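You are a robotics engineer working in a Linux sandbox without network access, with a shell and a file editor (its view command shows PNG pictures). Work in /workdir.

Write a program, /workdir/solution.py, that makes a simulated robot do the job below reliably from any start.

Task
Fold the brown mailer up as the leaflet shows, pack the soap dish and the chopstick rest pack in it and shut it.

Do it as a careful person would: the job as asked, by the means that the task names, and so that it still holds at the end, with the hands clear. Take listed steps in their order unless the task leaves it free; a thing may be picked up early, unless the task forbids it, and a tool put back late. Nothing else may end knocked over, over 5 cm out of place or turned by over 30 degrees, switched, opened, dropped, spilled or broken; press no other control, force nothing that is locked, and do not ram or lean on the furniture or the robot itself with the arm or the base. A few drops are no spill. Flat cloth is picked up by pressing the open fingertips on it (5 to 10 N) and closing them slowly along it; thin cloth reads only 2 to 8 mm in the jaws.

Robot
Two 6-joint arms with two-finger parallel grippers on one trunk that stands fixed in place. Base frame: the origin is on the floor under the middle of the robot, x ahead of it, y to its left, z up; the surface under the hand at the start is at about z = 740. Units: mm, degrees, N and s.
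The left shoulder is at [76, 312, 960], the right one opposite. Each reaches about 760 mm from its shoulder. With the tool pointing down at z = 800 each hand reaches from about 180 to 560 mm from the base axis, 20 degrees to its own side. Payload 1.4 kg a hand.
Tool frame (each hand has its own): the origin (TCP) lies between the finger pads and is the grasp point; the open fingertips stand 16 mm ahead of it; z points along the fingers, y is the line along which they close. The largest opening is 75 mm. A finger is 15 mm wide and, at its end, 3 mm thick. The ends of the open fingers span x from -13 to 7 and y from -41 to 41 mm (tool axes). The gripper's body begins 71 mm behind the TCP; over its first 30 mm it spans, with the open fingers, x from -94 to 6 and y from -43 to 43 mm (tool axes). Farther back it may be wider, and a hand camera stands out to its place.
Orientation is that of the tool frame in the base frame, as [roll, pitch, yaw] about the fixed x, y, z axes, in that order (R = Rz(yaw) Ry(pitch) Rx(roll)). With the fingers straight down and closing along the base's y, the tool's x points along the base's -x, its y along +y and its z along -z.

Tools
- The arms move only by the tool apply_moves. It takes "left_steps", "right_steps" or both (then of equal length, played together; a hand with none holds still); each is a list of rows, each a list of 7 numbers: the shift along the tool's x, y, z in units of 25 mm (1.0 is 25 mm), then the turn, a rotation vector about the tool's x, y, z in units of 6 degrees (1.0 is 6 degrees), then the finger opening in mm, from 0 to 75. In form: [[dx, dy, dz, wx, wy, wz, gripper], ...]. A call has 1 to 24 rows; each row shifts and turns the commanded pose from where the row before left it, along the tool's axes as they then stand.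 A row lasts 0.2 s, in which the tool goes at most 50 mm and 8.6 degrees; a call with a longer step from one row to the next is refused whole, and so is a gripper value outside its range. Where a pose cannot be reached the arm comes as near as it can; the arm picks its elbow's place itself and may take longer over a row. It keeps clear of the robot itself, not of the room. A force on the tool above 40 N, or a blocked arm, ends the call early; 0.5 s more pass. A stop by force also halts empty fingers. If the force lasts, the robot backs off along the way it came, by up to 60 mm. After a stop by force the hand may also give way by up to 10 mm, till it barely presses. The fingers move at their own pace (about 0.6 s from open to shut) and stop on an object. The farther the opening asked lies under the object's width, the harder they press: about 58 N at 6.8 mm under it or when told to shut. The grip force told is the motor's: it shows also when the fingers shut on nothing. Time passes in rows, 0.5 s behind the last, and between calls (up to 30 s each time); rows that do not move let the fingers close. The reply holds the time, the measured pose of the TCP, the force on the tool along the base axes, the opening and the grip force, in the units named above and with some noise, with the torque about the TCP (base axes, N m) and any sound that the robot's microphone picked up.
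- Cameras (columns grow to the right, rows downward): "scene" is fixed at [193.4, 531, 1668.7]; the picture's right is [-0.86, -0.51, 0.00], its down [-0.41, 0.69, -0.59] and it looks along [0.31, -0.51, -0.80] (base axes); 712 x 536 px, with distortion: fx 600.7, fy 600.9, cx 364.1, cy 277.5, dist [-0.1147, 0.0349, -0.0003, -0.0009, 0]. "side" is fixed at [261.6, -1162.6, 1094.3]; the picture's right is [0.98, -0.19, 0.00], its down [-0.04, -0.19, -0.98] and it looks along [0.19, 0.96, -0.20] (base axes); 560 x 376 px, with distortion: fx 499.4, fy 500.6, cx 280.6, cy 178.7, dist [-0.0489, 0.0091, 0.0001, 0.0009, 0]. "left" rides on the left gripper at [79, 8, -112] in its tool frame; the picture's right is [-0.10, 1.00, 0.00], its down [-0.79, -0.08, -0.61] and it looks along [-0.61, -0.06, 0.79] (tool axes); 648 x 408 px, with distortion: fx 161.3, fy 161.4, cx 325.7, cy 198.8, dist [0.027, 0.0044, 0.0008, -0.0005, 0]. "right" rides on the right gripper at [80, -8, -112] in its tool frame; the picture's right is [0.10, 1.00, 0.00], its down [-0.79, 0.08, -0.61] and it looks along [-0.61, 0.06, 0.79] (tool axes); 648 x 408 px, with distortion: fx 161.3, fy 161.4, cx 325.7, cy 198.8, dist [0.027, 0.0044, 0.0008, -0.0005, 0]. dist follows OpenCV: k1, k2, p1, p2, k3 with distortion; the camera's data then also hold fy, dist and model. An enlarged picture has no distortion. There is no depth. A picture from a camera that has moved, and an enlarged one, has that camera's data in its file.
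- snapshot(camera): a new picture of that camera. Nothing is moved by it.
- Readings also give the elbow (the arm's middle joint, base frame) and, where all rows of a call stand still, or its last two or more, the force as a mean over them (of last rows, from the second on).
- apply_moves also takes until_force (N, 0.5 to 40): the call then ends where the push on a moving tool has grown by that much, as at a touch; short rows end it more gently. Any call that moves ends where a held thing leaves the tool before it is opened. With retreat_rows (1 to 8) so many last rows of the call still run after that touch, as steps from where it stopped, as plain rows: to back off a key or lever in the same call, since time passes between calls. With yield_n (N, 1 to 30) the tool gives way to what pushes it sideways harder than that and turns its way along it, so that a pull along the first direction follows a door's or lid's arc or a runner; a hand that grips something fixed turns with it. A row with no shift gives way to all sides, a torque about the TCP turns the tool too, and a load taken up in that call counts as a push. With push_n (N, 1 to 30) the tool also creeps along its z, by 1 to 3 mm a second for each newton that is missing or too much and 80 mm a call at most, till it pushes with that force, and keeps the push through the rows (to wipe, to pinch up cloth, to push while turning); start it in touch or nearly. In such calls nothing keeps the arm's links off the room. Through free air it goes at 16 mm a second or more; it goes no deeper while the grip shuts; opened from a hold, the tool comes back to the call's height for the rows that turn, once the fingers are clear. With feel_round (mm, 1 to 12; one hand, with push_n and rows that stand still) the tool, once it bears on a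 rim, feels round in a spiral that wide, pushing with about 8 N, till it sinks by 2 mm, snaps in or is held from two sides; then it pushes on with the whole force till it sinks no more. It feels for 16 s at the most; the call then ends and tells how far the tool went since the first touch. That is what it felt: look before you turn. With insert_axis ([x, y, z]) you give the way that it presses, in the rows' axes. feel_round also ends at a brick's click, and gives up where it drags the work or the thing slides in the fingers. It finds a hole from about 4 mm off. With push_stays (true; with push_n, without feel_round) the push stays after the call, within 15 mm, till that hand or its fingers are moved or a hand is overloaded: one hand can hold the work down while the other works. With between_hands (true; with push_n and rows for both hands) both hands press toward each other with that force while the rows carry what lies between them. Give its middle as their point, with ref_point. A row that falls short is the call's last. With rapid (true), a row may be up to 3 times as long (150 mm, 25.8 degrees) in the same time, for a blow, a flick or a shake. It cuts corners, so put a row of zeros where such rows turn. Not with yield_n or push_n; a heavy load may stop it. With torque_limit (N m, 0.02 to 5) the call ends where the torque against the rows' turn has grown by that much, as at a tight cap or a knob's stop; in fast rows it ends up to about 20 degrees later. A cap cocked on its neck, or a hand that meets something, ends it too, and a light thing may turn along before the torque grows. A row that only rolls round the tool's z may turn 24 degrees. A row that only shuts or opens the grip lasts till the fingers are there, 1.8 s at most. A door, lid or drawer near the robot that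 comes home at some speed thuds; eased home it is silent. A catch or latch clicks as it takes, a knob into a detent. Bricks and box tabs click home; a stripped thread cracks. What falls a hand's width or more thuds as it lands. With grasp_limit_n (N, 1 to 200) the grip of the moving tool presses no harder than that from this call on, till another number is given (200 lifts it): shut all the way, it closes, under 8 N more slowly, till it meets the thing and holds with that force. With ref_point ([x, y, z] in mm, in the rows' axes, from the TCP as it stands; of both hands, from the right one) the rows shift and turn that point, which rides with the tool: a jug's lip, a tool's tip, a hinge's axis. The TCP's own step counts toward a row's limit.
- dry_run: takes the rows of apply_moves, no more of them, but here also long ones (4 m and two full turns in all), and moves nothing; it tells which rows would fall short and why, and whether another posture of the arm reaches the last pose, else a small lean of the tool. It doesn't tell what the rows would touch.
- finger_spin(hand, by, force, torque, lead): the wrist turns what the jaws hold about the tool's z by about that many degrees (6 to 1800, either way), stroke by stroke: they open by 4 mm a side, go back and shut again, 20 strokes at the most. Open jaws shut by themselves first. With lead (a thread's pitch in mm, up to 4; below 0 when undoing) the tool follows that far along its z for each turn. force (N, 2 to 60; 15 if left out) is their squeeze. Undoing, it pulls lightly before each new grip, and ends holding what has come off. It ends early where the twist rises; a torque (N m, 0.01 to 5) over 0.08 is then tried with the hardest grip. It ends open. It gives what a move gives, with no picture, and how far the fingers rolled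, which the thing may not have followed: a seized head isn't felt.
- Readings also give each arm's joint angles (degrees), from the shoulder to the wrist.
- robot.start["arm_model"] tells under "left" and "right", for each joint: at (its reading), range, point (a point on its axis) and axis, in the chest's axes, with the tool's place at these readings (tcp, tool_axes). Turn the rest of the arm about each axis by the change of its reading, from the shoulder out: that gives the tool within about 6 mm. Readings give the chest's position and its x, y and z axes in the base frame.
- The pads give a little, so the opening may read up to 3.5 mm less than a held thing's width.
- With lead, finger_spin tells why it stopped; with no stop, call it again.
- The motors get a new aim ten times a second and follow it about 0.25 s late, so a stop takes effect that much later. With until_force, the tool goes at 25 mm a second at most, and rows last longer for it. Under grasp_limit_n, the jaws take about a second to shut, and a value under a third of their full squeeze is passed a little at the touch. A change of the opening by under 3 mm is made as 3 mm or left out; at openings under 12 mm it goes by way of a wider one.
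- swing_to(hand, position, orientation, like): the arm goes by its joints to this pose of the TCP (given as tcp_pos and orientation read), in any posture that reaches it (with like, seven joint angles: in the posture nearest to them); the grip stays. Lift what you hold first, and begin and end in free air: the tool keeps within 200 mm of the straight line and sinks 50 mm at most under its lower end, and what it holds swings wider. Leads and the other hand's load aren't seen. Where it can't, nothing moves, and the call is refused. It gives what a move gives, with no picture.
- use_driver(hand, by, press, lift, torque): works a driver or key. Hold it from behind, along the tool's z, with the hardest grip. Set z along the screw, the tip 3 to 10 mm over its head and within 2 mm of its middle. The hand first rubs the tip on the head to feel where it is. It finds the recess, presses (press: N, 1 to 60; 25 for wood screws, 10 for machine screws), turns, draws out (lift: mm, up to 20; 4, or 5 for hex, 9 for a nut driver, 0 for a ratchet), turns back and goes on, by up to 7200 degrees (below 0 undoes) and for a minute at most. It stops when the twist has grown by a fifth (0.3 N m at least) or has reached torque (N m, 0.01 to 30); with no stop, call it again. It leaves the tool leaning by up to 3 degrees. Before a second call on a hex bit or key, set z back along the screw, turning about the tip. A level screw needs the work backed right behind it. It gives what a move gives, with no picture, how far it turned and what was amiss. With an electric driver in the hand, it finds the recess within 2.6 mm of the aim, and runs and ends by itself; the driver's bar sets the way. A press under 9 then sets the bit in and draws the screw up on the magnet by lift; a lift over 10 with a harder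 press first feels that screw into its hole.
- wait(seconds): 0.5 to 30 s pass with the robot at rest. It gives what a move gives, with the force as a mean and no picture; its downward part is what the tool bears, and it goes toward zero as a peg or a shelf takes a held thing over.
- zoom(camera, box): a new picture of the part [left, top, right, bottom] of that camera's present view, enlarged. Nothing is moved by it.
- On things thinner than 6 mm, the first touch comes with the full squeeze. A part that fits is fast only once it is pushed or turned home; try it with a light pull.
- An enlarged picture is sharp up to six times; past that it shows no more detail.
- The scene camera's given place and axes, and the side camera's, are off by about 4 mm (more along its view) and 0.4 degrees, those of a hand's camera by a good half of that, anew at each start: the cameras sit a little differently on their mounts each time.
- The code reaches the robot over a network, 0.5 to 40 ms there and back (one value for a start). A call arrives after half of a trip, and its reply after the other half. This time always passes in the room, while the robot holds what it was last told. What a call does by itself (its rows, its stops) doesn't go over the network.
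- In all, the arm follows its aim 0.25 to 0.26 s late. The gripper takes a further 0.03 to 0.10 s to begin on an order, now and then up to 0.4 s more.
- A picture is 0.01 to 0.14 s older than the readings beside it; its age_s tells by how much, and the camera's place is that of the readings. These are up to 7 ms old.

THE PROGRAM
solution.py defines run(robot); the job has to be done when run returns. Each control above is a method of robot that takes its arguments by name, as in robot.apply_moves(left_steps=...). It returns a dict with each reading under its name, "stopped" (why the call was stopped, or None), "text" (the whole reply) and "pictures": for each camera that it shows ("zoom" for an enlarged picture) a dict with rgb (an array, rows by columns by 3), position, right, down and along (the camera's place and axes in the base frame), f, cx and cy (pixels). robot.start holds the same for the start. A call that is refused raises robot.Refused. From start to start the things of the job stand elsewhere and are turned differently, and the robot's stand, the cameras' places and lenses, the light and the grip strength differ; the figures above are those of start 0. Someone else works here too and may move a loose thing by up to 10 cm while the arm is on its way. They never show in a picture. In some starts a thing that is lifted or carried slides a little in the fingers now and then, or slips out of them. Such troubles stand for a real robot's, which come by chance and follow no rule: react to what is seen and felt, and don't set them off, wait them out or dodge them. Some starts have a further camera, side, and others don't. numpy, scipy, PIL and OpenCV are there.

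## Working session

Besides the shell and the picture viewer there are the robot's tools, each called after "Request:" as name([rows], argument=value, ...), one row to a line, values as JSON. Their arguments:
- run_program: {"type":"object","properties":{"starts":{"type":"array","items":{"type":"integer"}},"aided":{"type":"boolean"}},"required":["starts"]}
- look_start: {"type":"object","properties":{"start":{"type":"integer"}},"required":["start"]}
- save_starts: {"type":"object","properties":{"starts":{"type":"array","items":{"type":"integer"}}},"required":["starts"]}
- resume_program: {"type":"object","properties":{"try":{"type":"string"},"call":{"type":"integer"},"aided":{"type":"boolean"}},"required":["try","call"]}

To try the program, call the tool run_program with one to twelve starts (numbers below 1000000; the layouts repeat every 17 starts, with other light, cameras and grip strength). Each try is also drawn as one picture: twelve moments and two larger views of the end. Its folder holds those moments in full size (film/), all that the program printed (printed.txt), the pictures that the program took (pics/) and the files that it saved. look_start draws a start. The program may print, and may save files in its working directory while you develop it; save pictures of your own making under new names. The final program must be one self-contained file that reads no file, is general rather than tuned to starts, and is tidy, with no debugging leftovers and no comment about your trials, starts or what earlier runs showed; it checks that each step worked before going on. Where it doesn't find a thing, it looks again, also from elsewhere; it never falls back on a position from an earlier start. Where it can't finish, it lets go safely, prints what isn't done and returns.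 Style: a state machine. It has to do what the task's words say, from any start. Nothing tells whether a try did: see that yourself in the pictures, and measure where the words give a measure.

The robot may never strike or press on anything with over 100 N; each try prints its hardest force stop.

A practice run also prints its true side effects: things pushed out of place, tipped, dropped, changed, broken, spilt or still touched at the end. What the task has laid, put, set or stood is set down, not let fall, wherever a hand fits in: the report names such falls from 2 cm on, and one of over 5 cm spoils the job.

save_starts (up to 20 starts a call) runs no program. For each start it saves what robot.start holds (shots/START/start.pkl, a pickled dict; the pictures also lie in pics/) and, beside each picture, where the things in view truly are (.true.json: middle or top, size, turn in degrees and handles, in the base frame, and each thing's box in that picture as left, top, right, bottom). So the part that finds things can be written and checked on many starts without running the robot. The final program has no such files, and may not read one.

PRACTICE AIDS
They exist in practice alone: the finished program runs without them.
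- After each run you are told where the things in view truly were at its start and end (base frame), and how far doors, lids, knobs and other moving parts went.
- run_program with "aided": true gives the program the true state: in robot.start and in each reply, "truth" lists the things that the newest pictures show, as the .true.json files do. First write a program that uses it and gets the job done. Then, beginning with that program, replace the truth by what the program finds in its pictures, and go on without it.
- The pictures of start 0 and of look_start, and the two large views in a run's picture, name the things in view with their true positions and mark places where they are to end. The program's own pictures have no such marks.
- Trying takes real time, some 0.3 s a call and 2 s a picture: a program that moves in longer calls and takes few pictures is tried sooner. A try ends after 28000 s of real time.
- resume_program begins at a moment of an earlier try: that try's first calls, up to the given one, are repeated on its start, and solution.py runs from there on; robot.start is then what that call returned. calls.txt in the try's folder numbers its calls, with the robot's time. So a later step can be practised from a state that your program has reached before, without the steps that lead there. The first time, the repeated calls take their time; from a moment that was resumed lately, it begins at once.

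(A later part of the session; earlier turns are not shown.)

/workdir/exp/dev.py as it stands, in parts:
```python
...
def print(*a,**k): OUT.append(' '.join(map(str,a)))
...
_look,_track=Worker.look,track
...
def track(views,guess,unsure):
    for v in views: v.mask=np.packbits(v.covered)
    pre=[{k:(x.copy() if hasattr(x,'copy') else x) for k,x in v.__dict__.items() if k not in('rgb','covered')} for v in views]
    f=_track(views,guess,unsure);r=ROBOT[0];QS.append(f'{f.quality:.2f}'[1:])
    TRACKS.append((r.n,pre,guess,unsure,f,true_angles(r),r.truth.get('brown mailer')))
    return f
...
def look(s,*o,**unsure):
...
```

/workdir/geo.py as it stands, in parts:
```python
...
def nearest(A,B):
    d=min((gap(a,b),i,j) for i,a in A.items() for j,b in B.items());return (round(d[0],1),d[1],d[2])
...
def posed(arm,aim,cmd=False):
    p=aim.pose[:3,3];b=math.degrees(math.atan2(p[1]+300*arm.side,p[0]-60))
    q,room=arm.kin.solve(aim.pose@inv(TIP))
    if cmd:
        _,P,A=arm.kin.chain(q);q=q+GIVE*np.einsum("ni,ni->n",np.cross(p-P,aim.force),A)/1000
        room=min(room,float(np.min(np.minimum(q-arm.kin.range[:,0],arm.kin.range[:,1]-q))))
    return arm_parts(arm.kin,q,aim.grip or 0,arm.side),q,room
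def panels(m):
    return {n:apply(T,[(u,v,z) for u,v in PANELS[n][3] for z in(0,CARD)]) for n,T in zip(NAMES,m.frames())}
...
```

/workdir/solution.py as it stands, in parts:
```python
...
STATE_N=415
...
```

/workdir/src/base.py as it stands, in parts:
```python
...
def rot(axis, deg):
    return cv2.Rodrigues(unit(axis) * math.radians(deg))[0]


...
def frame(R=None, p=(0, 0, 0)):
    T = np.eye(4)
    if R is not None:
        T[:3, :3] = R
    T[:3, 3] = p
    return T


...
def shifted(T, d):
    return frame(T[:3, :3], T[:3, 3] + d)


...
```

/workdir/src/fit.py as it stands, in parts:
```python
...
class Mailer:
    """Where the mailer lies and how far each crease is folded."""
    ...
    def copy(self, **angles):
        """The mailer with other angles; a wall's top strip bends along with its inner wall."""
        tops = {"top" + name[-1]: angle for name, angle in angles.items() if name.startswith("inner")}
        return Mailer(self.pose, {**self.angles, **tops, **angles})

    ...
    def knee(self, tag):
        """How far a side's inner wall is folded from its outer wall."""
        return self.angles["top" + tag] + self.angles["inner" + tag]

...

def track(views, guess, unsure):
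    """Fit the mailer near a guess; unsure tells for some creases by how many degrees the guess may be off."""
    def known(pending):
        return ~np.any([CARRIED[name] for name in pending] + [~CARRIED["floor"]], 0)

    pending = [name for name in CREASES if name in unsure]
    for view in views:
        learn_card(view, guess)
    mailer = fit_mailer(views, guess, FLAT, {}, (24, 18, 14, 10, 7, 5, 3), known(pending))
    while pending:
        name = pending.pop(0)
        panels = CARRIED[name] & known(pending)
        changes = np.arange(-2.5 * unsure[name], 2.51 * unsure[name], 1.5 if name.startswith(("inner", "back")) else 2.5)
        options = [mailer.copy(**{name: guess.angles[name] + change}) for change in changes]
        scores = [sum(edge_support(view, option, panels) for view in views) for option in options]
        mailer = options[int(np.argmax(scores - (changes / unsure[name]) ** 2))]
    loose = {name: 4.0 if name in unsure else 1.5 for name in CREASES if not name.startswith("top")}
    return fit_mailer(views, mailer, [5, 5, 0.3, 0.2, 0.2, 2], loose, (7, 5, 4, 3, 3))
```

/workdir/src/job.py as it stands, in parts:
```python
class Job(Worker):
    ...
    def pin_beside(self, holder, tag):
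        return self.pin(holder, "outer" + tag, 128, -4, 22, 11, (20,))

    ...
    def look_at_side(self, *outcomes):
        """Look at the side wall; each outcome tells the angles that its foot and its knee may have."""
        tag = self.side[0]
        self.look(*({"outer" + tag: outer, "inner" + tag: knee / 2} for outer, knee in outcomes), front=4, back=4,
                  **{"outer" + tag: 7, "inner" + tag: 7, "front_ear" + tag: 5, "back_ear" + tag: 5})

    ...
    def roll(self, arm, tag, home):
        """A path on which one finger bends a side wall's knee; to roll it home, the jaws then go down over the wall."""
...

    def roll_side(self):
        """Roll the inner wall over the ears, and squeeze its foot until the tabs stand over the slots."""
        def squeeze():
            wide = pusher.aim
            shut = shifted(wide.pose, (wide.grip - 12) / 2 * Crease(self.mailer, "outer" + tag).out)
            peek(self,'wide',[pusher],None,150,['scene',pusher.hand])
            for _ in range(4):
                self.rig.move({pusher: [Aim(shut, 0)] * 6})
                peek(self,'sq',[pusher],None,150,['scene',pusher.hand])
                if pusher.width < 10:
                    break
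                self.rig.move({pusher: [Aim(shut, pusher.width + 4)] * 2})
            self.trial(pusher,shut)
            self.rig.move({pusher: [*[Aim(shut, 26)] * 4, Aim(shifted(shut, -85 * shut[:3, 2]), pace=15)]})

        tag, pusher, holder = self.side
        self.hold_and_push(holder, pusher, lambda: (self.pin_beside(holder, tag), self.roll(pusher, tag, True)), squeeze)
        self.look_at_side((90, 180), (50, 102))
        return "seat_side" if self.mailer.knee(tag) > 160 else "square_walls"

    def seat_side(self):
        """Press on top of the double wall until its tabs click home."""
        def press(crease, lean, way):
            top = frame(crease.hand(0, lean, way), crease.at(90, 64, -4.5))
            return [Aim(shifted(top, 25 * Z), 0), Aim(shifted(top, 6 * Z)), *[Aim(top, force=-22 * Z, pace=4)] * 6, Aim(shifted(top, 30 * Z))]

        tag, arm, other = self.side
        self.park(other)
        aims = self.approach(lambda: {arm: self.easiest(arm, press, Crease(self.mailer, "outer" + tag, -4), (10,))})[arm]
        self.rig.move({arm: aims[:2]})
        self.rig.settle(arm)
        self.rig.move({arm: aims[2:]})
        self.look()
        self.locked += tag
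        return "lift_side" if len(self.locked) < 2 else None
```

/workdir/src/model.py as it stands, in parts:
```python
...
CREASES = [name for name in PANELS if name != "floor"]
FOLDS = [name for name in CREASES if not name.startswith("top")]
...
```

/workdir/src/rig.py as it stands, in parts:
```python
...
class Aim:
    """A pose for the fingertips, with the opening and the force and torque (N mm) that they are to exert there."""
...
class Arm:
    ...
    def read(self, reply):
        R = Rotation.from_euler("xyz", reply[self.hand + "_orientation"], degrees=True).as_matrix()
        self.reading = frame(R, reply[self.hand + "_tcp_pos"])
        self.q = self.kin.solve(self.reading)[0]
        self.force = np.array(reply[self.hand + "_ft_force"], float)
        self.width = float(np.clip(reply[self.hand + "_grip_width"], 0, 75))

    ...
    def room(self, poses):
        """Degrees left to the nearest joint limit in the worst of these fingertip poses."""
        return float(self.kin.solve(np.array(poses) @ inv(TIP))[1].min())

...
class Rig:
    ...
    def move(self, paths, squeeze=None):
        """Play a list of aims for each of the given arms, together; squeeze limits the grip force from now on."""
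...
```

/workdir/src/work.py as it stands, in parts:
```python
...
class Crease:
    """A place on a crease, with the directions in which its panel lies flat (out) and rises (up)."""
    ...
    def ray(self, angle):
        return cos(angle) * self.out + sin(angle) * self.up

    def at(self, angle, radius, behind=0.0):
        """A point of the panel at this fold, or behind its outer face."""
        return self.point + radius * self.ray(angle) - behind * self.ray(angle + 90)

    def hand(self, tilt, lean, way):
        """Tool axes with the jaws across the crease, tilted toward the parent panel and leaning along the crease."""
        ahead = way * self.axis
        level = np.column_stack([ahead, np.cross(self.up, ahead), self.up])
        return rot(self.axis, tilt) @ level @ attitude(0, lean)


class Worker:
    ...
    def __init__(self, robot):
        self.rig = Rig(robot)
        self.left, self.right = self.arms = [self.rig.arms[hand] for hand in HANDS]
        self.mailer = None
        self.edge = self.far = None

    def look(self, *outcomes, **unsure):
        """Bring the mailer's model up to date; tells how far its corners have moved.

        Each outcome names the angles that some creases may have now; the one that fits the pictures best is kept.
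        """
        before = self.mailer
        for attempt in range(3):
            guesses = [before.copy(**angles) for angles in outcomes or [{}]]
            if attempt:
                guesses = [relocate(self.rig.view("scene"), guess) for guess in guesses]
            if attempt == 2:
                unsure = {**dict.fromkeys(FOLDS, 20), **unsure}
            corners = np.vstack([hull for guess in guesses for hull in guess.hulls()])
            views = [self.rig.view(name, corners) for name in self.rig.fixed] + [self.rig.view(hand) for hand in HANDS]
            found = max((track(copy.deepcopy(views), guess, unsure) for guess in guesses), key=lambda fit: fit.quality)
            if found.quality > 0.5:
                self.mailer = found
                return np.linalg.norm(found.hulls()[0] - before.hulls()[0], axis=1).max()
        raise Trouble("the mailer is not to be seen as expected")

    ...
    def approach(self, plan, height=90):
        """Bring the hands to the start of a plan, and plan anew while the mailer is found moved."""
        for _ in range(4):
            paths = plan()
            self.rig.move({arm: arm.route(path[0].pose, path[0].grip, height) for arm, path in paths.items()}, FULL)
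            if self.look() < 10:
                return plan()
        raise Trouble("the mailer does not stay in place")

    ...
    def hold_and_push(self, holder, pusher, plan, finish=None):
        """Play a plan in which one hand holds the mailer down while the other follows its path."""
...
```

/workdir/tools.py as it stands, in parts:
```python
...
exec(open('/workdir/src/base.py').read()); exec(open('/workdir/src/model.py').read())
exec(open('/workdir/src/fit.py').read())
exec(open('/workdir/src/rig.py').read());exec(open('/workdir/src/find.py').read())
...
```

```bash
cd /workdir && cat exp/dev.py exp/all.py exp/dr.py exp/x4.py mk.py dry.py p lg.py pk.py show.py; ls; ls tries | tail -30
```

```text
import pickle, os, traceback, builtins, base64, zlib
np.set_printoptions(suppress=True,precision=1,linewidth=200)
OUT=[]
def print(*a,**k): OUT.append(' '.join(map(str,a)))
class Counter:
    def __init__(s,robot,n=0): s._r=robot; s.n=n; s.start=robot.start; s.Refused=robot.Refused; s.truth={}; s.log=[]; s.t=0
    def __getattr__(s,name):
        f=getattr(s._r,name)
        def call(**kw):
            s.n+=1
            r=f(**kw)
            s.t=r.get('time',s.t)
            if name=='apply_moves': s.truth={}
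            for t in r.get('truth') or []: s.truth[t['name']]=t
            s.log.append((s.n,name,kw,{k:v for k,v in r.items() if k!='pictures'}))
            for line in r['text'].split('\n'):
                if name=='apply_moves' and not line.startswith(('left_','right_','chest','time','stops so','left joints','right joints')): print('   !',s.n,line.replace('; the commanded pose is now the measured one','').replace(' (the readings are from after the stop)','')[:130])
            return r
        return call
SHORT={'front wall':'front','back wall':'back','lid':'lid','tuck flap':'tuck'}
for a,b in (('right','R'),('left','L')):
    for c,d in (('front ear','front_ear'),('back ear','back_ear'),('outer wall','outer'),('wall top','top'),('inner wall','inner'),('lid wing','wing')): SHORT[a+' '+c]=d+b
def true_angles(robot): return {SHORT[k[13:]]:t['now'] for k,t in sorted(robot.truth.items()) if 'now' in t}
def nm(k): return k.replace('front_ear','fe').replace('back_ear','be')
LAST={}
def tr(robot):
    m=robot.truth.get('brown mailer');A=true_angles(robot)
    s=(f"box {m['centre'][0]:.0f},{m['centre'][1]:.0f},{m['yaw']:.0f}"+(f" tilt{m['tilt']} " if m['tilt'] else ' ') if m else '')+' '.join(f"{nm(k)}={a:.0f}" for k,a in A.items() if abs(a-LAST.get(k,0))>1.5)
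    LAST.update({k:a for k,a in A.items() if abs(a-LAST.get(k,0))>1.5});return s
def s1(rig,a,tag=''):
    print(f'[{rig.robot.n}] {tag}',f"{a.hand[0]} e{a.tip[:3,3]-a.aim.pose[:3,3]} F{a.force.round()} w{a.width:.0f}",tr(rig.robot))
def peek(job,tag='',arms=(),p=None,size=90,cams=None):
    if 'DRY' in globals(): return
    p=job.mailer.pose[:3,3]+40*Z if p is None else p
    for c in cams or list(job.rig.fixed)[-1:]: job.rig.view(c,p+size*np.vstack([np.eye(3),-np.eye(3)])) if c not in HANDS else job.rig.view(c)
    for a in arms: s1(job.rig,a,tag)
    if not arms: print(f'[{job.rig.robot.n}] {tag}',tr(job.rig.robot))
class Pk(pickle.Pickler):
    def persistent_id(s,o): return 'robot' if isinstance(o,Counter) else o.__name__ if isinstance(o,type) and globals().get(o.__name__) is o and o is not Rotation else None
def dump(o,path):
    with open(path,'wb') as f: Pk(f).dump(o)
def undump(data,robot=None):
    import io
    u=pickle.Unpickler(io.BytesIO(data));u.persistent_load=lambda k:robot if k=='robot' else globals()[k];return u.load()
def checkpoint(job,state=None):
    if 'DRY' in globals(): return
    for v in job.rig.fixed.values(): v.rgb=v.covered=None
    dump((job,state,LAST),f'cp{job.rig.robot.n}.pkl');print(f'== {state} cp{job.rig.robot.n} t{job.rig.robot.t:.0f}')
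def restore(robot):
    job,state,last=undump(zlib.decompress(base64.b64decode(STATE)),robot);LAST.update(last);robot.n=STATE_N;return job,state
_look,_track=Worker.look,track
QS=[]
def track(views,guess,unsure):
    for v in views: v.mask=np.packbits(v.covered)
    pre=[{k:(x.copy() if hasattr(x,'copy') else x) for k,x in v.__dict__.items() if k not in('rgb','covered')} for v in views]
    f=_track(views,guess,unsure);r=ROBOT[0];QS.append(f'{f.quality:.2f}'[1:])
    TRACKS.append((r.n,pre,guess,unsure,f,true_angles(r),r.truth.get('brown mailer')))
    return f
BAD=['']
def look(s,*o,**unsure):
    QS.clear();out=_look(s,*o,**unsure);f=s.mailer;r=ROBOT[0];A=true_angles(r);m=r.truth.get('brown mailer')
    bad=[f'{nm(k)}:{f.angles[k]:.0f}/{a:.0f}' for k,a in A.items() if not k.startswith(('top','inner')) and abs(f.angles[k]-a)>4]
    bad+=[f'knee{t}:{x:.0f}/{y:.0f}' for t in 'RL' if 'top'+t in A and 'inner'+t in A for x,y in [(f.knee(t),A['top'+t]+A['inner'+t])] if abs(x-y)>6]
    if m and (np.linalg.norm(f.pose[:2,3]-m['centre'][:2])>8 or abs(wrap(f.yaw-m['yaw']))>2): bad.append(f'pose{f.pose[:2,3]}{f.yaw:.0f}')
    t=tr(r) if A else f'{f.pose[:2,3].round()} {f.yaw:.0f} '+' '.join(f'{nm(k)}={f.angles[k]:.0f}' for k in unsure)
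    key=[b.split(':')[0][:4] for b in bad]
    if unsure or (bad and key!=BAD[0]) or f.quality<.6 or '=' in t: print(f'[{r.n}] q{"".join(QS)}',t,'BAD '+' '.join(bad) if bad else '')
    BAD[0]=key
    return out
Worker.look=look
ROBOT=[];TRACKS=[]
def play(job,state,until=None):
    last=None
    for _ in range(STEPS):
        if state!=last: checkpoint(job,state)
        if state in (None,until): break
        last,state=state,getattr(job,state)()
def run(robot):
    robot=Counter(robot);ROBOT.append(robot);t=time.time()
    try: main(robot)
    except Exception as e: print('EXC',repr(e)[:150],[(f.name,f.lineno) for f in traceback.extract_tb(e.__traceback__)][2:])
    pickle.dump(robot.log,open('log.pkl','wb'));dump(TRACKS,'tracks.pkl')
    open('out.txt','w').write('\n'.join(OUT)+'\n'); builtins.print('real',round(time.time()-t),OUT[-1][:100])
_send=Rig.send
def send(s,rows,squeeze):
    n=min([TRACE[f.name] for f in traceback.extract_stack() if f.name in TRACE]+[99])
    if n==99 or any(f.name in('approach','settle','park') for f in traceback.extract_stack()): return _send(s,rows,squeeze)
    for i in range(0,max(map(len,rows.values())),n):
        k=_send(s,{h:r[i:i+n] for h,r in rows.items()},squeeze)
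        for c in s.fixed: s.robot.zoom(camera=c,box=[100,60,500,360] if c=='side' else [150,100,560,420])
        t=tr(s.robot);a=s.arms[list(rows)[-1]]
        if '=' in t or 'tilt' in t: print(f' {s.robot.n}',f"e{(a.tip[:3,3]-s.trace_aims[a.hand][min(i+n,len(s.trace_aims[a.hand]))-1].pose[:3,3]).round()}F{a.force.round()}w{a.width:.0f}".replace('.',''),t.split(' ',2)[-1])
        if k<n: break
    return i+k
_row=Arm.row;ROWAIMS={}
def row(s,aim): ROWAIMS.setdefault(s.hand,[]).append(aim);return _row(s,aim)
def send2(s,rows,squeeze):
    s.trace_aims=dict(ROWAIMS);ROWAIMS.clear();return send(s,rows,squeeze)
Arm.row=row;Rig.send=send2
def main(robot):
    job,state=restore(robot) if 'STATE' in globals() else (Job(robot),'survey')
    play(job,FROM or state,UNTIL)
def main(robot):
    job=Job(robot);job.survey();job.mailer=Mailer(frame(rot(Z,-90),(415,0,740)),dict(front=88,back=88,lid=-20,tuck=25,front_earR=98,back_earR=98,outerR=42,front_earL=-20,back_earL=-30,innerR=10));play(job,FROM,UNTIL)
def trial(self,a,shut):
    mv=self.rig.move
    def pk(t):
        [self.rig.view(c) for c in HANDS];A=true_angles(self.rig.robot);print(t,[A.get(k+self.side[0]) for k in('outer','top','inner')],a.width,self.rig.robot.log[-3][3].get(a.hand+'_grasp_force'))
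    for w,n,g in ((9,10,FULL),(9,10,FULL),(14,3,FULL),(0,15,7),(0,10,7),(14,3,FULL),(0,15,12),(14,3,FULL),(8,10,FULL)):
        mv({a:[Aim(shut,w,-3*Z)]*n},g);pk(f'w{w}g{g}')
    mv({a:[Aim(shut,14)]},FULL)
Job.trial=trial
def main(robot):
    job,state=restore(robot) if 'STATE' in globals() else (Job(robot),'survey')
    play(job,FROM or state,UNTIL)
import sys,base64,glob,zlib
s=''.join(open(f'src/{n}.py').read() for n in ('base','model','fit','rig','find','work','job'))+open('exp/dev.py').read()+open(f'exp/{sys.argv[1]}.py').read()
if len(sys.argv)>2:
    f=glob.glob(f'runs/{sys.argv[2]}*/cp{sys.argv[3]}.pkl')[0]
    s+=f"\nSTATE={base64.b64encode(zlib.compress(open(f,'rb').read()))!r}\nSTATE_N={sys.argv[-1]}\n"
import os;s+=f"FROM,UNTIL={os.environ.get('FROM')!r},{os.environ.get('UNTIL')!r}\n"
s+=f"TRACE={ {k.split(':')[0]:int(k.split(':')[1]) for k in os.environ.get('TRACE','').split(',') if k} }\n"
s+=f"STEPS={os.environ.get('STEPS',90)}\n"
compile(s,'s','exec');open('solution.py','w').write(s)
"""kinematic dry run of solution.py: joint room, slab, table, panel and arm-arm clearance"""
import sys,traceback,geo,builtins,numpy as np,os
G={'__name__':'dry','DRY':True};exec(open('solution.py').read(),G)
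Arm,Rig,Worker,Job=G['Arm'],G['Rig'],G['Worker'],G['Job'];P=builtins.print
def where(): return '<'.join(f'{f.name}:{f.lineno}' for f in traceback.extract_stack()[::-1] if f.filename=='<string>' and f.name not in('move','send','<listcomp>','<dictcomp>','run','play','main'))[:70]
row0=Arm.row
def row(s,aim):
    r=row0(s,aim);qc,room=s.kin.solve(s.command);s.__dict__.setdefault('trace',[]).append((qc,room,aim.grip,s.q_aim));s.last=s.trace[-1];return r
Arm.row=row
ROWS=[0];JOB=[];PANEL=os.environ.get('PANEL','lid tuck wingL wingR').split()
def send(s,rows,squeeze):
    n=max(map(len,rows.values()));ROWS[0]+=n+2.5;s.robot.n+=1;w=[(99,)]*5
    f=sys._getframe()
    while f and not isinstance(f.f_locals.get('self',f.f_locals.get('job')),Worker): f=f.f_back
    m=f.f_locals.get('self',f.f_locals.get('job')).mailer
    for i in sorted({*range(0,n,3),n-1}):
        C={}
        for a in s.arms.values():
            q,room,g,qa=a.trace[i] if a.hand in rows else getattr(a,'last',(a.q,99,a.width,a.q))
            C[a]=geo.arm_parts(a.kin,q,g,a.side)
            if a.hand in rows:
                w[0]=min(w[0],(round(room),a.hand,str(q.round())));w[1]=min(w[1],geo.nearest(C[a],geo.SLAB)+(a.hand,))
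                R={k:h for k,h in geo.arm_parts(a.kin,qa+a.error(qa),g,a.side).items() if k not in('h0','h4','h1','h5')}
                w[3]=min(w[3],min((round(h[:,2].min()-740),k,a.hand) for k,h in R.items()))
                if m and m.angles['back']>20: w[4]=min(w[4],geo.nearest(R,{k:h for k,h in zip(G['NAMES'],m.hulls()) if k in PANEL})+(a.hand,))
        w[2]=min(w[2],geo.nearest(*C.values()))
    bad=[f'{k}{x}' for k,x,l in zip(('room','slab','arms','table','panel'),w,(5,30,35,8,10)) if x[0]<l]
    if bad: P(*bad,where())
    for a in s.arms.values():
        a.trace=[];a.q=a.q_aim.copy();a.reading=a.kin.chain(a.q)[0];a.width=a.aim.grip
Rig.send=send
def move(self,paths,squeeze=None):
    paths={arm:arm.spread(aims) for arm,aims in paths.items()};n=max(map(len,paths.values()))
    self.send({arm.hand:[arm.row(p[min(i,len(p)-1)]) for i in range(n)] for arm,p in paths.items()},squeeze)
Rig.move=move;Rig.settle=lambda *a:0
def look(s,*o,**k):
    if o: s.mailer=s.mailer.copy(**o[0])
    return 0
Worker.look=look
def survey(s):
    x,y,yaw=eval(os.environ.get('AT','390,40,180'));s.mailer=G['Mailer'](G['frame'](G['rot'](G['Z'],yaw),(x,y,740)));s.edge,s.far=240,700
    s.lid_arm,s.front_arm=(s.right,s.left)[::1 if abs(yaw)>90 else -1];return 'lift_edges'
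Job.survey=survey
class Fake(geo.FakeRobot):
    Refused=ValueError
    def __getattr__(s,n): return lambda **k:{'text':''}
try: G['main'](G['Counter'](Fake(12)))
except Exception as e: P('EXC',repr(e),[(f.name,f.lineno) for f in traceback.extract_tb(e.__traceback__)][1:])
P('dry done',round(ROWS[0]*.2),'s')
#!/bin/bash
d=$(ls -d runs/${1}* | tail -1); echo $d; sed 's/ *$//' $d/out.txt | sed 's/  */ /g; s/\[ /[/g; s/array//g' | cut -c1-${2:-330}
#!/usr/bin/env python3
import sys,glob,pickle,numpy as np
from scipy.spatial.transform import Rotation as Ro
np.set_printoptions(suppress=True,precision=0)
d=sorted(glob.glob('runs/*'))[-1] if sys.argv[1]=='last' else glob.glob(f'runs/{sys.argv[1]}*')[0]
for n,name,kw,r in pickle.load(open(d+'/log.pkl','rb')):
    if name=='apply_moves' and int(sys.argv[2])<=n<=int(sys.argv[3]):
        print(n,*[f"{h[0]}{len(kw.get(h+'_steps',[]))} {np.array(r[h+'_tcp_pos'])+Ro.from_euler('xyz',r[h+'_orientation'],degrees=True).apply([0,0,16])-(0,0,740)} F{np.array(r[h+'_ft_force'])} w{r[h+'_grip_width']:.0f} g{r[h+'_grasp_force']:.0f}".replace('.','') for h in('left','right')])
#!/usr/bin/env python3
import glob,cv2,sys
from tools import sheet
# pk.py n [skip] : last n peek pairs (zoom, hand)
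n=int(sys.argv[1]);k=int(sys.argv[2]) if len(sys.argv)>2 else 0
fs=sorted(glob.glob(sorted(glob.glob('runs/*'))[-1]+'/pics/*.png'),key=lambda f:int(f.split('/')[-1].split('_')[0]));fs=fs[:len(fs)-k][-2*n:]
ims=[cv2.imread(f)[...,::-1] for f in fs];S=(280,210)
ims=[cv2.resize(i,S,interpolation=cv2.INTER_AREA) if 'zoom' in f else cv2.resize(i[130:280,235:435],S,interpolation=cv2.INTER_CUBIC) for i,f in zip(ims,fs)]
sheet(ims[::2]+ims[1::2],n)
#!/usr/bin/env python3
import sys,glob,os,re
from tools import sheet,cv2
# usage: show.py run|last pattern [from] [to] [cols] [scale]
a=sys.argv[1:]
d=sorted(glob.glob('runs/*'))[-1] if a[0]=='last' else glob.glob(f'runs/{a[0]}*')[0]
lo,hi=(int(a[2]),int(a[3])) if len(a)>3 else (1,9999)
fs=[f for f in sorted(glob.glob(d+'/pics/*.png')) if re.search(a[1],os.path.basename(f)) and lo<=int(os.path.basename(f).split('_')[0])<=hi]
print([os.path.basename(f)[:-4] for f in fs])
sheet([cv2.imread(f)[...,::-1] for f in fs],int(a[4]) if len(a)>4 else 3,scale=float(a[5]) if len(a)>5 else 1,labels=[os.path.basename(f)[:-4] for f in fs])
a.py
dry.py
exp
geo.py
lg.py
mk.py
p
pics
pk.py
rect.py
runs
shots
show.py
solution.py
src
start0
t2.py
t3.py
t4.py
tools.py
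truthtab.pyls: cannot access 'tries': No such file or directory
```

```bash
cd /workdir && ./p 052; ls runs | tail -8; cat geo.py | head -80
```

```text
runs/052_start12
== roll_side cp415 t0
[428] wide r e[-1. 1.8 -0.4] F[-1. -2. 2.] w38 box 417,-4,-92 beR=94 feR=93 innerR=52 outerR=90 topR=98
[431] sq r e[0.4 -0.6 -0.5] F[2. 0. -0.] w9 box 417,-3,-92 beR=90 feR=90 innerR=111 topR=69
 ! 432 heard: click, click
w9g200.0 [89.7, 80.1, 100.2] 9.2 2.9
w9g200.0 [89.7, 80.1, 100.2] 9.2 3.0
w14g200.0 [89.6, 80.2, 99.0] 14.5 0.4
w0g7 [89.8, 80.7, 99.7] 8.9 21.2
w0g7 [89.8, 80.7, 99.7] 8.9 21.3
w14g200.0 [89.6, 80.7, 98.5] 13.9 0.0
w0g12 [89.9, 81.2, 99.2] 9.2 10.8
w14g200.0 [89.6, 81.1, 98.1] 14.2 0.2
w8g200.0 [89.8, 81.7, 98.7] 8.6 32.7
[465] q.80.76 box 417,-4,-92 innerR=98 topR=82 BAD beR:98/90 feR:100/90 outerR:96/90 kneeR:188/179
== seat_side cp465 t456
 483 e[-5 -1 -5]F[1 1 22]w0 innerR=88 topR=93
045_start12
046_start12
047_start12
048_start12
049_start12
050_start12
051_start12
052_start12
from tools import *
from scipy.spatial import ConvexHull
def cyl(a,b,r,n=10):
    a,b=np.array(a,float),np.array(b,float);d=unit(b-a);e=unit(np.cross(d,X if abs(d[0])<.8 else Y));f=np.cross(d,e)
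    return np.array([p+r*(e*math.cos(t)+f*math.sin(t)) for p in (a,b) for t in np.arange(n)*2*math.pi/n])
def arm_parts(kin,q,grip,side):
    T,P,A=kin.chain(q);out={}
    for k,h in enumerate(hand_hulls(grip)): out[f'h{k}']=apply(T,h)
    Rc=rot(Y,-38);c=vec(80,-8*side,-112)
    out['cam']=apply(T,np.array([(x,y,z) for x in(-10,10) for y in(-10,10) for z in(-21,0)])@Rc.T+c)
    out['stalk']=apply(T,cyl((-20,0,-124),c+Rc@vec(0,0,-13),6,4))
    out['motor']=cyl(P[4]+A[4]*8,P[4]-A[4]*48,33)
    j=P[4]+A[4]*((P[5]-P[4])@A[4])
    out['link']=cyl(P[3],P[3]+(j-P[3])*.6,33)
    out['j4']=cyl(P[3]-35*A[3],P[3]+35*A[3],30)
    d=unit(P[3]-P[2]);n=np.cross(d,A[2])
    out['fore']=cyl(P[2]+60*d+45*n,P[3],30)
    out['upper']=cyl(P[1],P[2],36)
    return out
def draw_parts(im,view,parts,s=1,col=(0,255,255)):
    for h in parts.values():
        px=(view.project(h)+.5)*s-.5
        cv2.polylines(im,[cv2.convexHull((px*16).astype(np.int32))],True,col,1,cv2.LINE_AA,4)

import base64
def gap(a,b):
    ca,cb=a.mean(0),b.mean(0);far=np.linalg.norm(ca-cb)-np.linalg.norm(a-ca,axis=1).max()-np.linalg.norm(b-cb,axis=1).max()
    if far>80: return far
    D=(a[:,None]-b[None]).reshape(-1,3)
    w=optimize.nnls(np.vstack([D.T,np.full(len(D),100.)]),vec(0,0,0,100),maxiter=5000)[0]
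    return float(np.linalg.norm(D.T@w/w.sum()))
def nearest(A,B):
    d=min((gap(a,b),i,j) for i,a in A.items() for j,b in B.items());return (round(d[0],1),d[1],d[2])
SLAB={'slab':np.array([(x,y,z) for x in(-60,160) for y in(-430,430) for z in(785,845)],float)}
def load(run,n):
    import __main__
    def rich(o):
        if isinstance(o,tuple) and len(o)==3 and isinstance(o[0],str) and o[0]=='@':
            x=object.__new__(globals()[o[1]]); x.__dict__.update(rich(o[2])); return x
        if isinstance(o,dict): return {k:rich(v) for k,v in o.items()}
        if isinstance(o,list): return [rich(v) for v in o]
        return o
    return rich(pickle.load(open(glob.glob(f'/workdir/runs/{run}*/cp{n}.pkl')[0],'rb')))
def posed(arm,aim,cmd=False):
    p=aim.pose[:3,3];b=math.degrees(math.atan2(p[1]+300*arm.side,p[0]-60))
    q,room=arm.kin.solve(aim.pose@inv(TIP))
    if cmd:
        _,P,A=arm.kin.chain(q);q=q+GIVE*np.einsum("ni,ni->n",np.cross(p-P,aim.force),A)/1000
        room=min(room,float(np.min(np.minimum(q-arm.kin.range[:,0],arm.kin.range[:,1]-q))))
    return arm_parts(arm.kin,q,aim.grip or 0,arm.side),q,room
def panels(m):
    return {n:apply(T,[(u,v,z) for u,v in PANELS[n][3] for z in(0,CARD)]) for n,T in zip(NAMES,m.frames())}
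def check(aims,m=None,tag=''):
    C={a:posed(a,x,True) for a,x in aims.items()};Rl={a:posed(a,x)[0] for a,x in aims.items()};s=tag
    for a,(p,q,room) in C.items():
        low=min((h[:,2].min()-TABLE,k) for k,h in Rl[a].items() if k not in('h0','h4'))
        s+=f' | {a.hand[0]} room {room:.0f} slab {nearest(p,SLAB)[0]:.0f} low {low[0]:.0f}{low[1]}'
        if m:
            for k,h in panels(m).items():
                d=nearest(Rl[a],{k:h})
                if d[0]<12: s+=f' {k}:{d[0]:.0f}{d[1]}'
    if len(C)==2: s+=f' | arms {nearest(*[c[0] for c in C.values()])} real {nearest(*Rl.values())[0]}'
    print(s);return list(Rl.values())
def render(parts,m,eye=(-.5,-1,.6),size=380,span=520):
    d=-unit(eye);r=unit(np.cross(d,Z));dn=np.cross(d,r);c=m.pose[:3,3]+Z*90
    im=np.full((size,size,3),(90,130,105),np.uint8);zb=np.full((size,size),1e9);yy,xx=np.mgrid[:size,:size]
    for P,col in [(panels(m),(215,170,110))]+[(p,k) for p,k in zip(parts,((120,120,200),(200,110,110)))]:
        for h in P.values():
            L=(h-c)@np.array([r,dn,d]).T*size/span+(size/2,size/2,0);H=ConvexHull(L,qhull_options='QJ')
            for f,e in zip(H.simplices,H.equations):
                if e[2]>-.02: continue
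                mk=np.zeros((size,size),np.uint8);cv2.fillConvexPoly(mk,(L[f,:2]*16).astype(np.int32),1,8,4);i=np.nonzero(mk)
                z=np.clip(-(e[0]*i[1]+e[1]*i[0]+e[3])/e[2],L[f,2].min(),L[f,2].max());o=z<zb[i];i=(i[0][o],i[1][o])
                zb[i]=z[o];im[i]=np.array(col)*(.6+.4*(e[:3]@unit((-.4,-.6,-.7))))
    return im
def pad(R,p,w,toward): return frame(R,np.array(p,float)+np.sign(R[:,1]@toward)*R[:,1]*w/2)
_s=FakeRobot(12).start;L,R=Arm(_s,'left'),Arm(_s,'right')
```

```bash
cd /workdir && python3 - <<'E'
import re
def sub(f,a,b):
    s=open(f).read();assert s.count(a)==1,(f,a,s.count(a));open(f,'w').write(s.replace(a,b))
s=open('src/job.py').read()
a=s.index('    def roll_side(self):');b=s.index('    def seat_side(self):')
s=s[:a]+'''    def roll_side(self):
        """Roll the inner wall over the ears, squeeze its foot past the slots and ease it back until the tabs click in."""
        def squeeze():
            wide = pusher.aim
            shut = shifted(wide.pose, (wide.grip - 12) / 2 * Crease(self.mailer, "outer" + tag).out)
            for ease in (0.4, 0.7, 0.2, 0.4):
                self.rig.move({pusher: [Aim(shut, 0)] * 6})
                if pusher.width < 10:
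                    self.rig.move({pusher: [Aim(shut, pusher.width + ease, -3 * Z)] * 10})
                if "click" in self.rig.heard:
                    break
                self.rig.move({pusher: [Aim(shut, pusher.width + 4)] * 2})
            self.rig.move({pusher: [*[Aim(shut, 26)] * 4, Aim(shifted(shut, -85 * shut[:3, 2]), pace=15)]})

        tag, pusher, holder = self.side
        self.rig.heard = ""
        self.hold_and_push(holder, pusher, lambda: (self.pin_beside(holder, tag), self.roll(pusher, tag, True)), squeeze)
        self.look_at_side((90, 180), (50, 102))
        return "seat_side" if self.mailer.knee(tag) > 160 else "square_walls"

'''+s[b:]
s=s.replace('''        self.look()
        self.locked += tag
''','''        self.fast.update({name + tag: 90.0 for name in ("outer", "top", "inner", "front_ear", "back_ear")})
        self.look()
        self.locked += tag
''')
open('src/job.py','w').write(s)
sub('src/work.py','''        self.edge = self.far = None
''','''        self.edge = self.far = None
        self.fast = {}    # the creases that are locked, with their angles
''')
sub('src/work.py','before.copy(**angles) for angles in','before.copy(**{**angles, **self.fast}) for angles in')
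sub('src/work.py','guess, unsure) for guess','guess, unsure, self.fast) for guess')
sub('src/fit.py','def track(views, guess, unsure):','def track(views, guess, unsure, fast):')
sub('src/fit.py','if name in unsure]','if name in unsure and name not in fast]')
sub('src/fit.py','for name in CREASES if not name.startswith("top")}','for name in FOLDS if name not in fast}')
sub('exp/dev.py','def track(views,guess,unsure):','def track(views,guess,unsure,fast):')
sub('exp/dev.py','f=_track(views,guess,unsure)','f=_track(views,guess,unsure,fast)')
sub('exp/dev.py','robot.n=STATE_N;','robot.n=STATE_N;job.__dict__.setdefault("fast",{});')
E
cat > sub.py <<'E'
def sub(f,a,b):
    s=open(f).read();assert s.count(a)==1,(f,a,s.count(a));open(f,'w').write(s.replace(a,b))
def between(f,a,b,new):
    s=open(f).read();i=s.index(a);j=s.index(b,i+1) if b else len(s);open(f,'w').write(s[:i]+new+s[j:])
E
python3 mk.py all 048 415
```

```text
(no output)
```

Request:
resume_program(try="048_start12", call=415, aided=true)

```text
start 12: the program ran to its end; ended at 551 s after 119 calls; force stops 0; side effects: none; picture: runs/053_start12/film.png
truly, at the start (base frame, mm): brown mailer middle [384.0, -7.0, 741.0], turned -128.0 degrees; soap dish middle [530.0, 313.0, 749.0], turned 112.0 degrees; brown mailer inside top [387.0, -9.0, 743.0], turned -128.0 degrees; chopstick rest pack middle [433.0, -319.0, 748.0], turned 134.0 degrees; brown mailer right back ear middle [379.0, -155.0, 741.0], turned to 0.0 degrees (shut 90.0, open 0.0); brown mailer right outer wall middle [306.0, -109.0, 741.0], turned to -0.0 degrees (shut 90.0, open 0.0); brown mailer right wall top middle [285.0, -135.0, 741.0], turned to 0.0 degrees (shut 90.0, open 0.0); brown mailer right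 inner wall middle [265.0, -161.0, 741.0], turned to 0.0 degrees (shut 90.0, open 0.0); brown mailer right lid wing middle [456.0, -200.0, 741.0], turned to 0.0 degrees (shut 90.0, open 0.0); brown mailer back wall middle [453.0, -60.0, 741.0], turned to -0.0 degrees (shut 90.0, open 0.0); brown mailer right front ear middle [242.0, -50.0, 741.0], turned to -0.0 degrees (shut 90.0, open 0.0); brown mailer lid middle [521.0, -113.0, 741.0], turned to -0.0 degrees (shut 90.0, open 0.0); brown mailer front wall middle [315.0, 46.0, 741.0], turned to 0.0 degrees (shut 90.0, open 0.0); brown mailer tuck flap middle [587.0, -163.0, 741.0], turned to -0.0 degrees (shut 90.0, open 0.0); brown mailer left back ear middle [526.0, 36.0, 741.0], turned to 0.0 degrees (shut 90.0, open 0.0); brown mailer left lid wing middle [589.0, -27.0, 741.0], turned to 0.0 degrees (shut 90.0, open 0.0)
truly, at the end (base frame, mm): brown mailer middle [428.0, -37.0, 741.0], turned -91.0 degrees; soap dish middle [381.0, 459.0, 749.0], turned 180.0 degrees; brown mailer inside top [432.0, -37.0, 743.0], turned -91.0 degrees; chopstick rest pack middle [380.0, -464.0, 748.0], turned 180.0 degrees; brown mailer front wall middle [370.0, -36.0, 771.0], turned to 89.3 degrees (shut 90.0, open 0.0); brown mailer left inner wall middle [431.0, 152.0, 760.0], turned to 40.0 degrees (shut 90.0, open 0.0); brown mailer right inner wall middle [427.0, -128.0, 772.0], turned to 86.5 degrees (shut 90.0, open 0.0); brown mailer right front ear middle [394.0, -131.0, 770.0], turned to 89.7 degrees (shut 90.0, open 0.0); brown mailer right wall top middle [427.0, -132.0, 801.0], turned to 92.8 degrees (shut 90.0, open 0.0); brown mailer back wall middle [485.0, -37.0, 772.0], turned to 91.3 degrees (shut 90.0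, open 0.0); brown mailer left wall top middle [431.0, 125.0, 742.0], turned to -1.6 degrees (shut 90.0, open 0.0); brown mailer right outer wall middle [427.0, -135.0, 772.0], turned to 89.6 degrees (shut 90.0, open 0.0); brown mailer left outer wall middle [430.0, 92.0, 742.0], turned to 0.2 degrees (shut 90.0, open 0.0); brown mailer lid middle [500.0, -38.0, 855.0], turned to -17.6 degrees (shut 90.0, open 0.0); brown mailer left front ear middle [397.0, 60.0, 770.0], turned to 86.7 degrees (shut 90.0, open 0.0); brown mailer left back ear middle [480.0, 82.0, 770.0], turned to 15.4 degrees (shut 90.0, open 0.0)
truly, parts that move: brown mailer right back ear turns from 90 (shut) to 0 (open) degrees: 0 at the start, 0 to 98.7 on the way, 89.6 at the end; brown mailer right outer wall turns from 90 (shut) to 0 (open) degrees: -0 at the start, -0 to 90.4 on the way, 89.6 at the end; brown mailer right wall top turns from 90 (shut) to 0 (open) degrees: 0 at the start, 0 to 98.7 on the way, 92.8 at the end; brown mailer right inner wall turns from 90 (shut) to 0 (open) degrees: 0 at the start, 0 to 110.9 on the way, 86.5 at the end; brown mailer right lid wing turns from 90 (shut) to 0 (open) degrees: 0 at the start, -1.4 to 0 on the way, -1.4 at the end; brown mailer back wall turns from 90 (shut) to 0 (open) degrees: -0 at the start, -0 to 91.3 on the way, 91.3 at the end; brown mailer right front ear turns from 90 (shut) to 0 (open) degrees: -0 at the start, -0 to 97.1 on the way, 89.7 at the end; brown mailer lid turns from 90 (shut) to 0 (open) degrees: -0 at the start, -19.8 to -0 on the way, -17.6 at the end
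real 197 EXC Trouble('the mailer is not to be seen as expected') [('play', 1551), ('fold_ears', 1372), ('look
```

```bash
cd /workdir && ./p
```

```text
runs/053_start12
== roll_side cp415 t0
 ! 436 heard: click, click
[443] q.80.74 box 418,-5,-92 beR=90 feR=90 innerR=98 outerR=90 topR=82 BAD beR:97/90 feR:97/90 outerR:96/90 kneeR:188/179
== seat_side cp443 t451
[458] q.89 box 417,-5,-92 innerR=86 topR=93
== lift_side cp458 t466
 ! 470 stopped in row 1 (left hand): the held thing left the tool
[475] q.91 box 418,-9,-92 innerL=11
[490] q.90 box 418,-9,-92 innerL=20
== fold_ears cp490 t504
[507] q.57 box 414,-15,-88 beL=15 innerL=35 lid=-17 BAD beL:92/15 kneeL:19/35
[512] q.76 box 414,-15,-88 BAD kneeL:19/35
EXC Trouble('the mailer is not to be seen as expected') [('play', 1551), ('fold_ears', 1372), ('look', 1535), ('look', 1001)]
```

```bash
cd /workdir && ./lg.py last 490 530; ls runs/053_start12/pics | sed -n '/^49/,$p' | tr '\n' ' '
```

```text
491 l15 [532 151  42] F[-3 -1  1] w0 g39 r15 [415 -36  33] F[0 0 0] w0 g41
496 l8 [529 103  17] F[-0 -1  0] w0 g39 r8 [411 -38   3] F[-0 -1 15] w0 g42
497 l1 [532 105  19] F[ 2 -1 -2] w0 g39 r0 [411 -38   3] F[-2 -3 14] w0 g42
498 l1 [532 106  17] F[ 2  0 -3] w0 g39 r0 [411 -38   3] F[-2 -3 14] w0 g41
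499 l1 [533 106  21] F[ 2  0 -1] w0 g39 r0 [411 -38   3] F[-1 -2 12] w0 g42
500 l24 [498  63  61] F[-4 10  9] w0 g39 r0 [415 -49   3] F[-2 -6 17] w0 g42
501 l24 [489  68  61] F[6 0 2] w0 g39 r0 [413 -47   3] F[-2 -5 16] w0 g41
502 l8 [447 169  45] F[-1 -1 -2] w0 g39 r0 [409 -41   3] F[-2 -4 13] w0 g41
503 l0 [447 168  44] F[-0  0 -1] w0 g39 r5 [414 -34  38] F[-2 -2  0] w0 g41
508 l8 [308 154  46] F[ 0 -0  1] w0 g39 r8 [411 -43  33] F[-1 -1  0] w0 g42
513 l8 [305 111  23] F[-2  6  5] w0 g40 r8 [408 -44   3] F[-2 -3 16] w0 g42
514 l1 [306 112  20] F[-4  5  4] w0 g39 r0 [408 -45   3] F[-1 -2 14] w0 g42
515 l1 [306 111  21] F[-1  8  2] w0 g39 r0 [408 -45   3] F[-2 -2 14] w0 g42
516 l1 [306 109  24] F[-3  6  4] w0 g39 r0 [409 -45   3] F[-1 -3 14] w0 g42
517 l24 [390  35  50] F[3 1 7] w0 g39 r0 [416 -59   3] F[-2 -6 15] w0 g42
518 l24 [390 143  39] F[ 1  0 -1] w0 g39 r0 [417 -58   4] F[-1 -6 16] w0 g42
519 l1 [389 163  46] F[-1 -0 -1] w0 g39 r0 [417 -58   4] F[-1 -6 14] w0 g42
520 l0 [389 163  46] F[-0  0 -1] w0 g39 r5 [414 -47  35] F[ 2  2 -2] w0 g42
490_zoom.json 490_zoom.png 491_left.json 491_left.png 492_right.json 492_right.png 496_zoom.json 496_zoom.png 497_zoom.json 497_zoom.png 498_left.json 498_left.png 499_right.json 499_right.png 505_zoom.json 505_zoom.png 506_zoom.json 506_zoom.png 507_left.json 507_left.png 508_right.json 508_right.png 511_zoom.json 511_zoom.png 512_zoom.json 512_zoom.png 513_left.json 513_left.png 514_right.json 514_right.png 523_zoom.json 523_zoom.png 524_zoom.json 524_zoom.png 525_left.json 525_left.png 526_right.json 526_right.png 528_zoom.json 528_zoom.png 529_zoom.json 529_zoom.png 530_left.json 530_left.png 531_right.json 531_right.png 538_zoom.json 538_zoom.png 539_zoom.json 539_zoom.png 540_left.json 540_left.png 541_right.json 541_right.png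 544_zoom.json 544_zoom.png 545_zoom.json 545_zoom.png 546_left.json 546_left.png 547_right.json 547_right.png 556_zoom.json 556_zoom.png 557_zoom.json 557_zoom.png 558_left.json 558_left.png 559_right.json 559_right.png 561_zoom.json 561_zoom.png 562_zoom.json 562_zoom.png 563_left.json 563_left.png 564_right.json 564_right.png 574_zoom.json 574_zoom.png 575_zoom.json 575_zoom.png 576_left.json 576_left.png 577_right.json 577_right.png 578_scene.json 578_scene.png 579_zoom.json 579_zoom.png 580_zoom.json 580_zoom.png 581_left.json 581_left.png 582_right.json 582_right.png 583_scene.json 583_scene.png 584_zoom.json 584_zoom.png 585_zoom.json 585_zoom.png 586_left.json 586_left.png 587_right.json 587_right.png 
```

```bash
cd /workdir && cat tools.py | head -40; cat > a.py <<'E'
from geo import *
exec(open('src/find.py').read());exec(open('src/work.py').read())
def sweep(m,name,wall,tilt,along):
    side=Crease(m,'outerR');ear=Crease(m,name,along if wall=='back' else -along);out=[]
    for angle in range(-45,171,15):
        Rr=side.hand(tilt(angle),np.interp(angle,(30,110),(2,8) if wall=='front' else (12,30)),way)
        p=ear.at(max(angle,0),41,np.interp(angle,(0,60),(14,5)))+53*(ear.ray(min(angle,0))-ear.out)
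        out.append(Aim(frame(Rr,p),0))
    return out
for knee in (11,20,28):
  m=Mailer(frame(rot(Z,-90),(415,0,740)),dict(front=88,back=88,lid=-20,tuck=25,innerR=knee))
  for way in (1,-1):
    if R.room([a.pose for a in sweep(m,'back_earR','back',lambda a:-60,76)])>0: break
  for t,al in ((-60,76),(-50,76),(-45,76),(-50,82),(-40,80)):
    print(knee,t,al,[[round(nearest(posed(R,a)[0],{'i':panels(m)['innerR']})[0]) for a in sweep(m,w+'_earR',w,lambda a:t,al)][::2] for w in('back','front')])
E
python3 a.py
```

```text
import sys,pickle,json,glob
exec(open('/workdir/src/base.py').read()); exec(open('/workdir/src/model.py').read())
exec(open('/workdir/src/fit.py').read())
exec(open('/workdir/src/rig.py').read());exec(open('/workdir/src/find.py').read())
np.set_printoptions(suppress=True,precision=1,linewidth=200)
def draw(view,B,angles,s=1,col=(255,0,255)):
    im=cv2.resize(view.rgb,None,fx=s,fy=s,interpolation=cv2.INTER_CUBIC)
    F=panel_frames(angles)
    for n,(par,pt,ax,ol) in PANELS.items():
      for o in [ol]+(SLOTS if n=='floor' else []):
        o=np.array([(u,v,CARD) for u,v in o]);o=np.vstack([np.linspace(a,b,12) for a,b in zip(o,np.roll(o,-1,0))])
        L=apply(inv(view.pose)@B@F[n],o);px=(view.pixels(L)+.5)*s-.5
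        for a,b,za,zb in zip(px[:-1],px[1:],L[:-1,2],L[1:,2]):
            if min(za,zb)>5 and np.abs([a,b]).max()<4000: cv2.line(im,tuple((a*16).astype(int)),tuple((b*16).astype(int)),col,1,cv2.LINE_AA,4)
    return im
def sheet(ims,cols,path='/workdir/pics/m.png',scale=1,labels=None):
    ims=[cv2.resize(i,None,fx=scale,fy=scale,interpolation=cv2.INTER_AREA) if scale!=1 else i.copy() for i in ims]
    h=max(i.shape[0] for i in ims);w=max(i.shape[1] for i in ims);rows=-(-len(ims)//cols)
    W=np.zeros((h*rows,w*cols,3),np.uint8)
    for k,i in enumerate(ims):
        if labels:
            cv2.putText(i,str(labels[k]),(3,14),0,.5,(0,0,0),3);cv2.putText(i,str(labels[k]),(3,14),0,.5,(255,255,0),1)
        W[k//cols*h:k//cols*h+i.shape[0],k%cols*w:k%cols*w+i.shape[1]]=i
    cv2.imwrite(path,W[...,::-1])
def read_pose(r,h):
    return frame(Rotation.from_euler('xyz',r[h+'_orientation'],degrees=True).as_matrix(),r[h+'_tcp_pos'])
class FakeRobot:
    def __init__(s,n): s.start=pickle.load(open(f'/workdir/shots/{n}/start.pkl','rb'))
    def snapshot(s,camera): return s.start
def truth(n):
    T={}
    for f in glob.glob(f'/workdir/shots/{n}/pics/*.true.json'):
        for t in json.load(open(f))['things']: T[t['name']]=t
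    return T
11 -60 76 [[33, 13, 10, 8, 11, 14, 18, 24], [10, 12, 14, 10, 14, 18, 21, 24]]
11 -50 76 [[40, 26, 24, 24, 26, 28, 32, 38], [27, 27, 24, 27, 30, 34, 38, 40]]
11 -45 76 [[46, 32, 25, 30, 34, 36, 39, 44], [35, 30, 26, 30, 39, 42, 46, 49]]
11 -50 82 [[44, 31, 29, 30, 32, 34, 37, 43], [33, 33, 30, 33, 36, 40, 43, 46]]
11 -40 80 [[55, 37, 30, 35, 44, 47, 50, 55], [48, 36, 30, 36, 46, 55, 58, 61]]
20 -60 76 [[30, 11, 8, 0, 5, 11, 18, 24], [0, 9, 12, 4, 6, 14, 20, 24]]
20 -50 76 [[36, 19, 17, 15, 20, 26, 32, 38], [18, 19, 21, 18, 23, 30, 36, 40]]
20 -45 76 [[40, 25, 24, 23, 28, 33, 39, 44], [26, 26, 26, 26, 31, 38, 44, 49]]
20 -50 82 [[39, 24, 22, 21, 26, 31, 37, 43], [23, 24, 26, 24, 28, 35, 42, 46]]
20 -40 80 [[48, 36, 30, 35, 39, 44, 50, 55], [39, 36, 30, 36, 43, 50, 57, 61]]
28 -60 76 [[22, 11, 3, 0, 0, 9, 18, 24], [0, 4, 4, 3, 0, 10, 19, 24]]
28 -50 76 [[33, 16, 13, 7, 14, 23, 32, 38], [9, 15, 17, 11, 15, 25, 34, 40]]
28 -45 76 [[36, 20, 18, 15, 21, 30, 38, 44], [18, 20, 22, 18, 24, 33, 42, 48]]
28 -50 82 [[35, 19, 17, 13, 19, 28, 37, 43], [15, 19, 21, 17, 21, 31, 40, 45]]
28 -40 80 [[43, 29, 28, 27, 32, 40, 49, 55], [30, 30, 30, 30, 35, 45, 54, 60]]
```

```bash
cd /workdir && cat t4.py; ls runs/*/tracks.pkl | wc -l; du -sh runs; nproc; free -g | head -2
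```

```text
from tools import *
for n in range(17):
    rig=Rig(FakeRobot(n));T=truth(n)
    V=[rig.view(c) for c in ('scene','left','right')]
    m=find_blank(V)
    for v in V: learn_card(v,m)
    m=fit_mailer(V,m,[15,15,.01,.01,.01,5],{})
    e,f=find_margins(rig.view('scene'),m);s=f'{n} q{m.quality:.2f} {wrap(m.yaw-T["brown mailer"]["yaw"]):.0f} edge {e:.0f} far {f:.0f} +{f-e:.0f}'
    for name in ITEMS:
        P=find_item(V,name,m,e)
        s+=f' | None' if P is None else f' | {P[:2,3]-T[name]["centre"][:2]} {(yaw_of(P)-T[name]["yaw"]+90)%180-90:.0f}' if name in T else ' | ?'
    print(s)
27
1.2G	runs
2
               total        used        free      shared  buff/cache   available
Mem:               3           0           3           0           0           3
```

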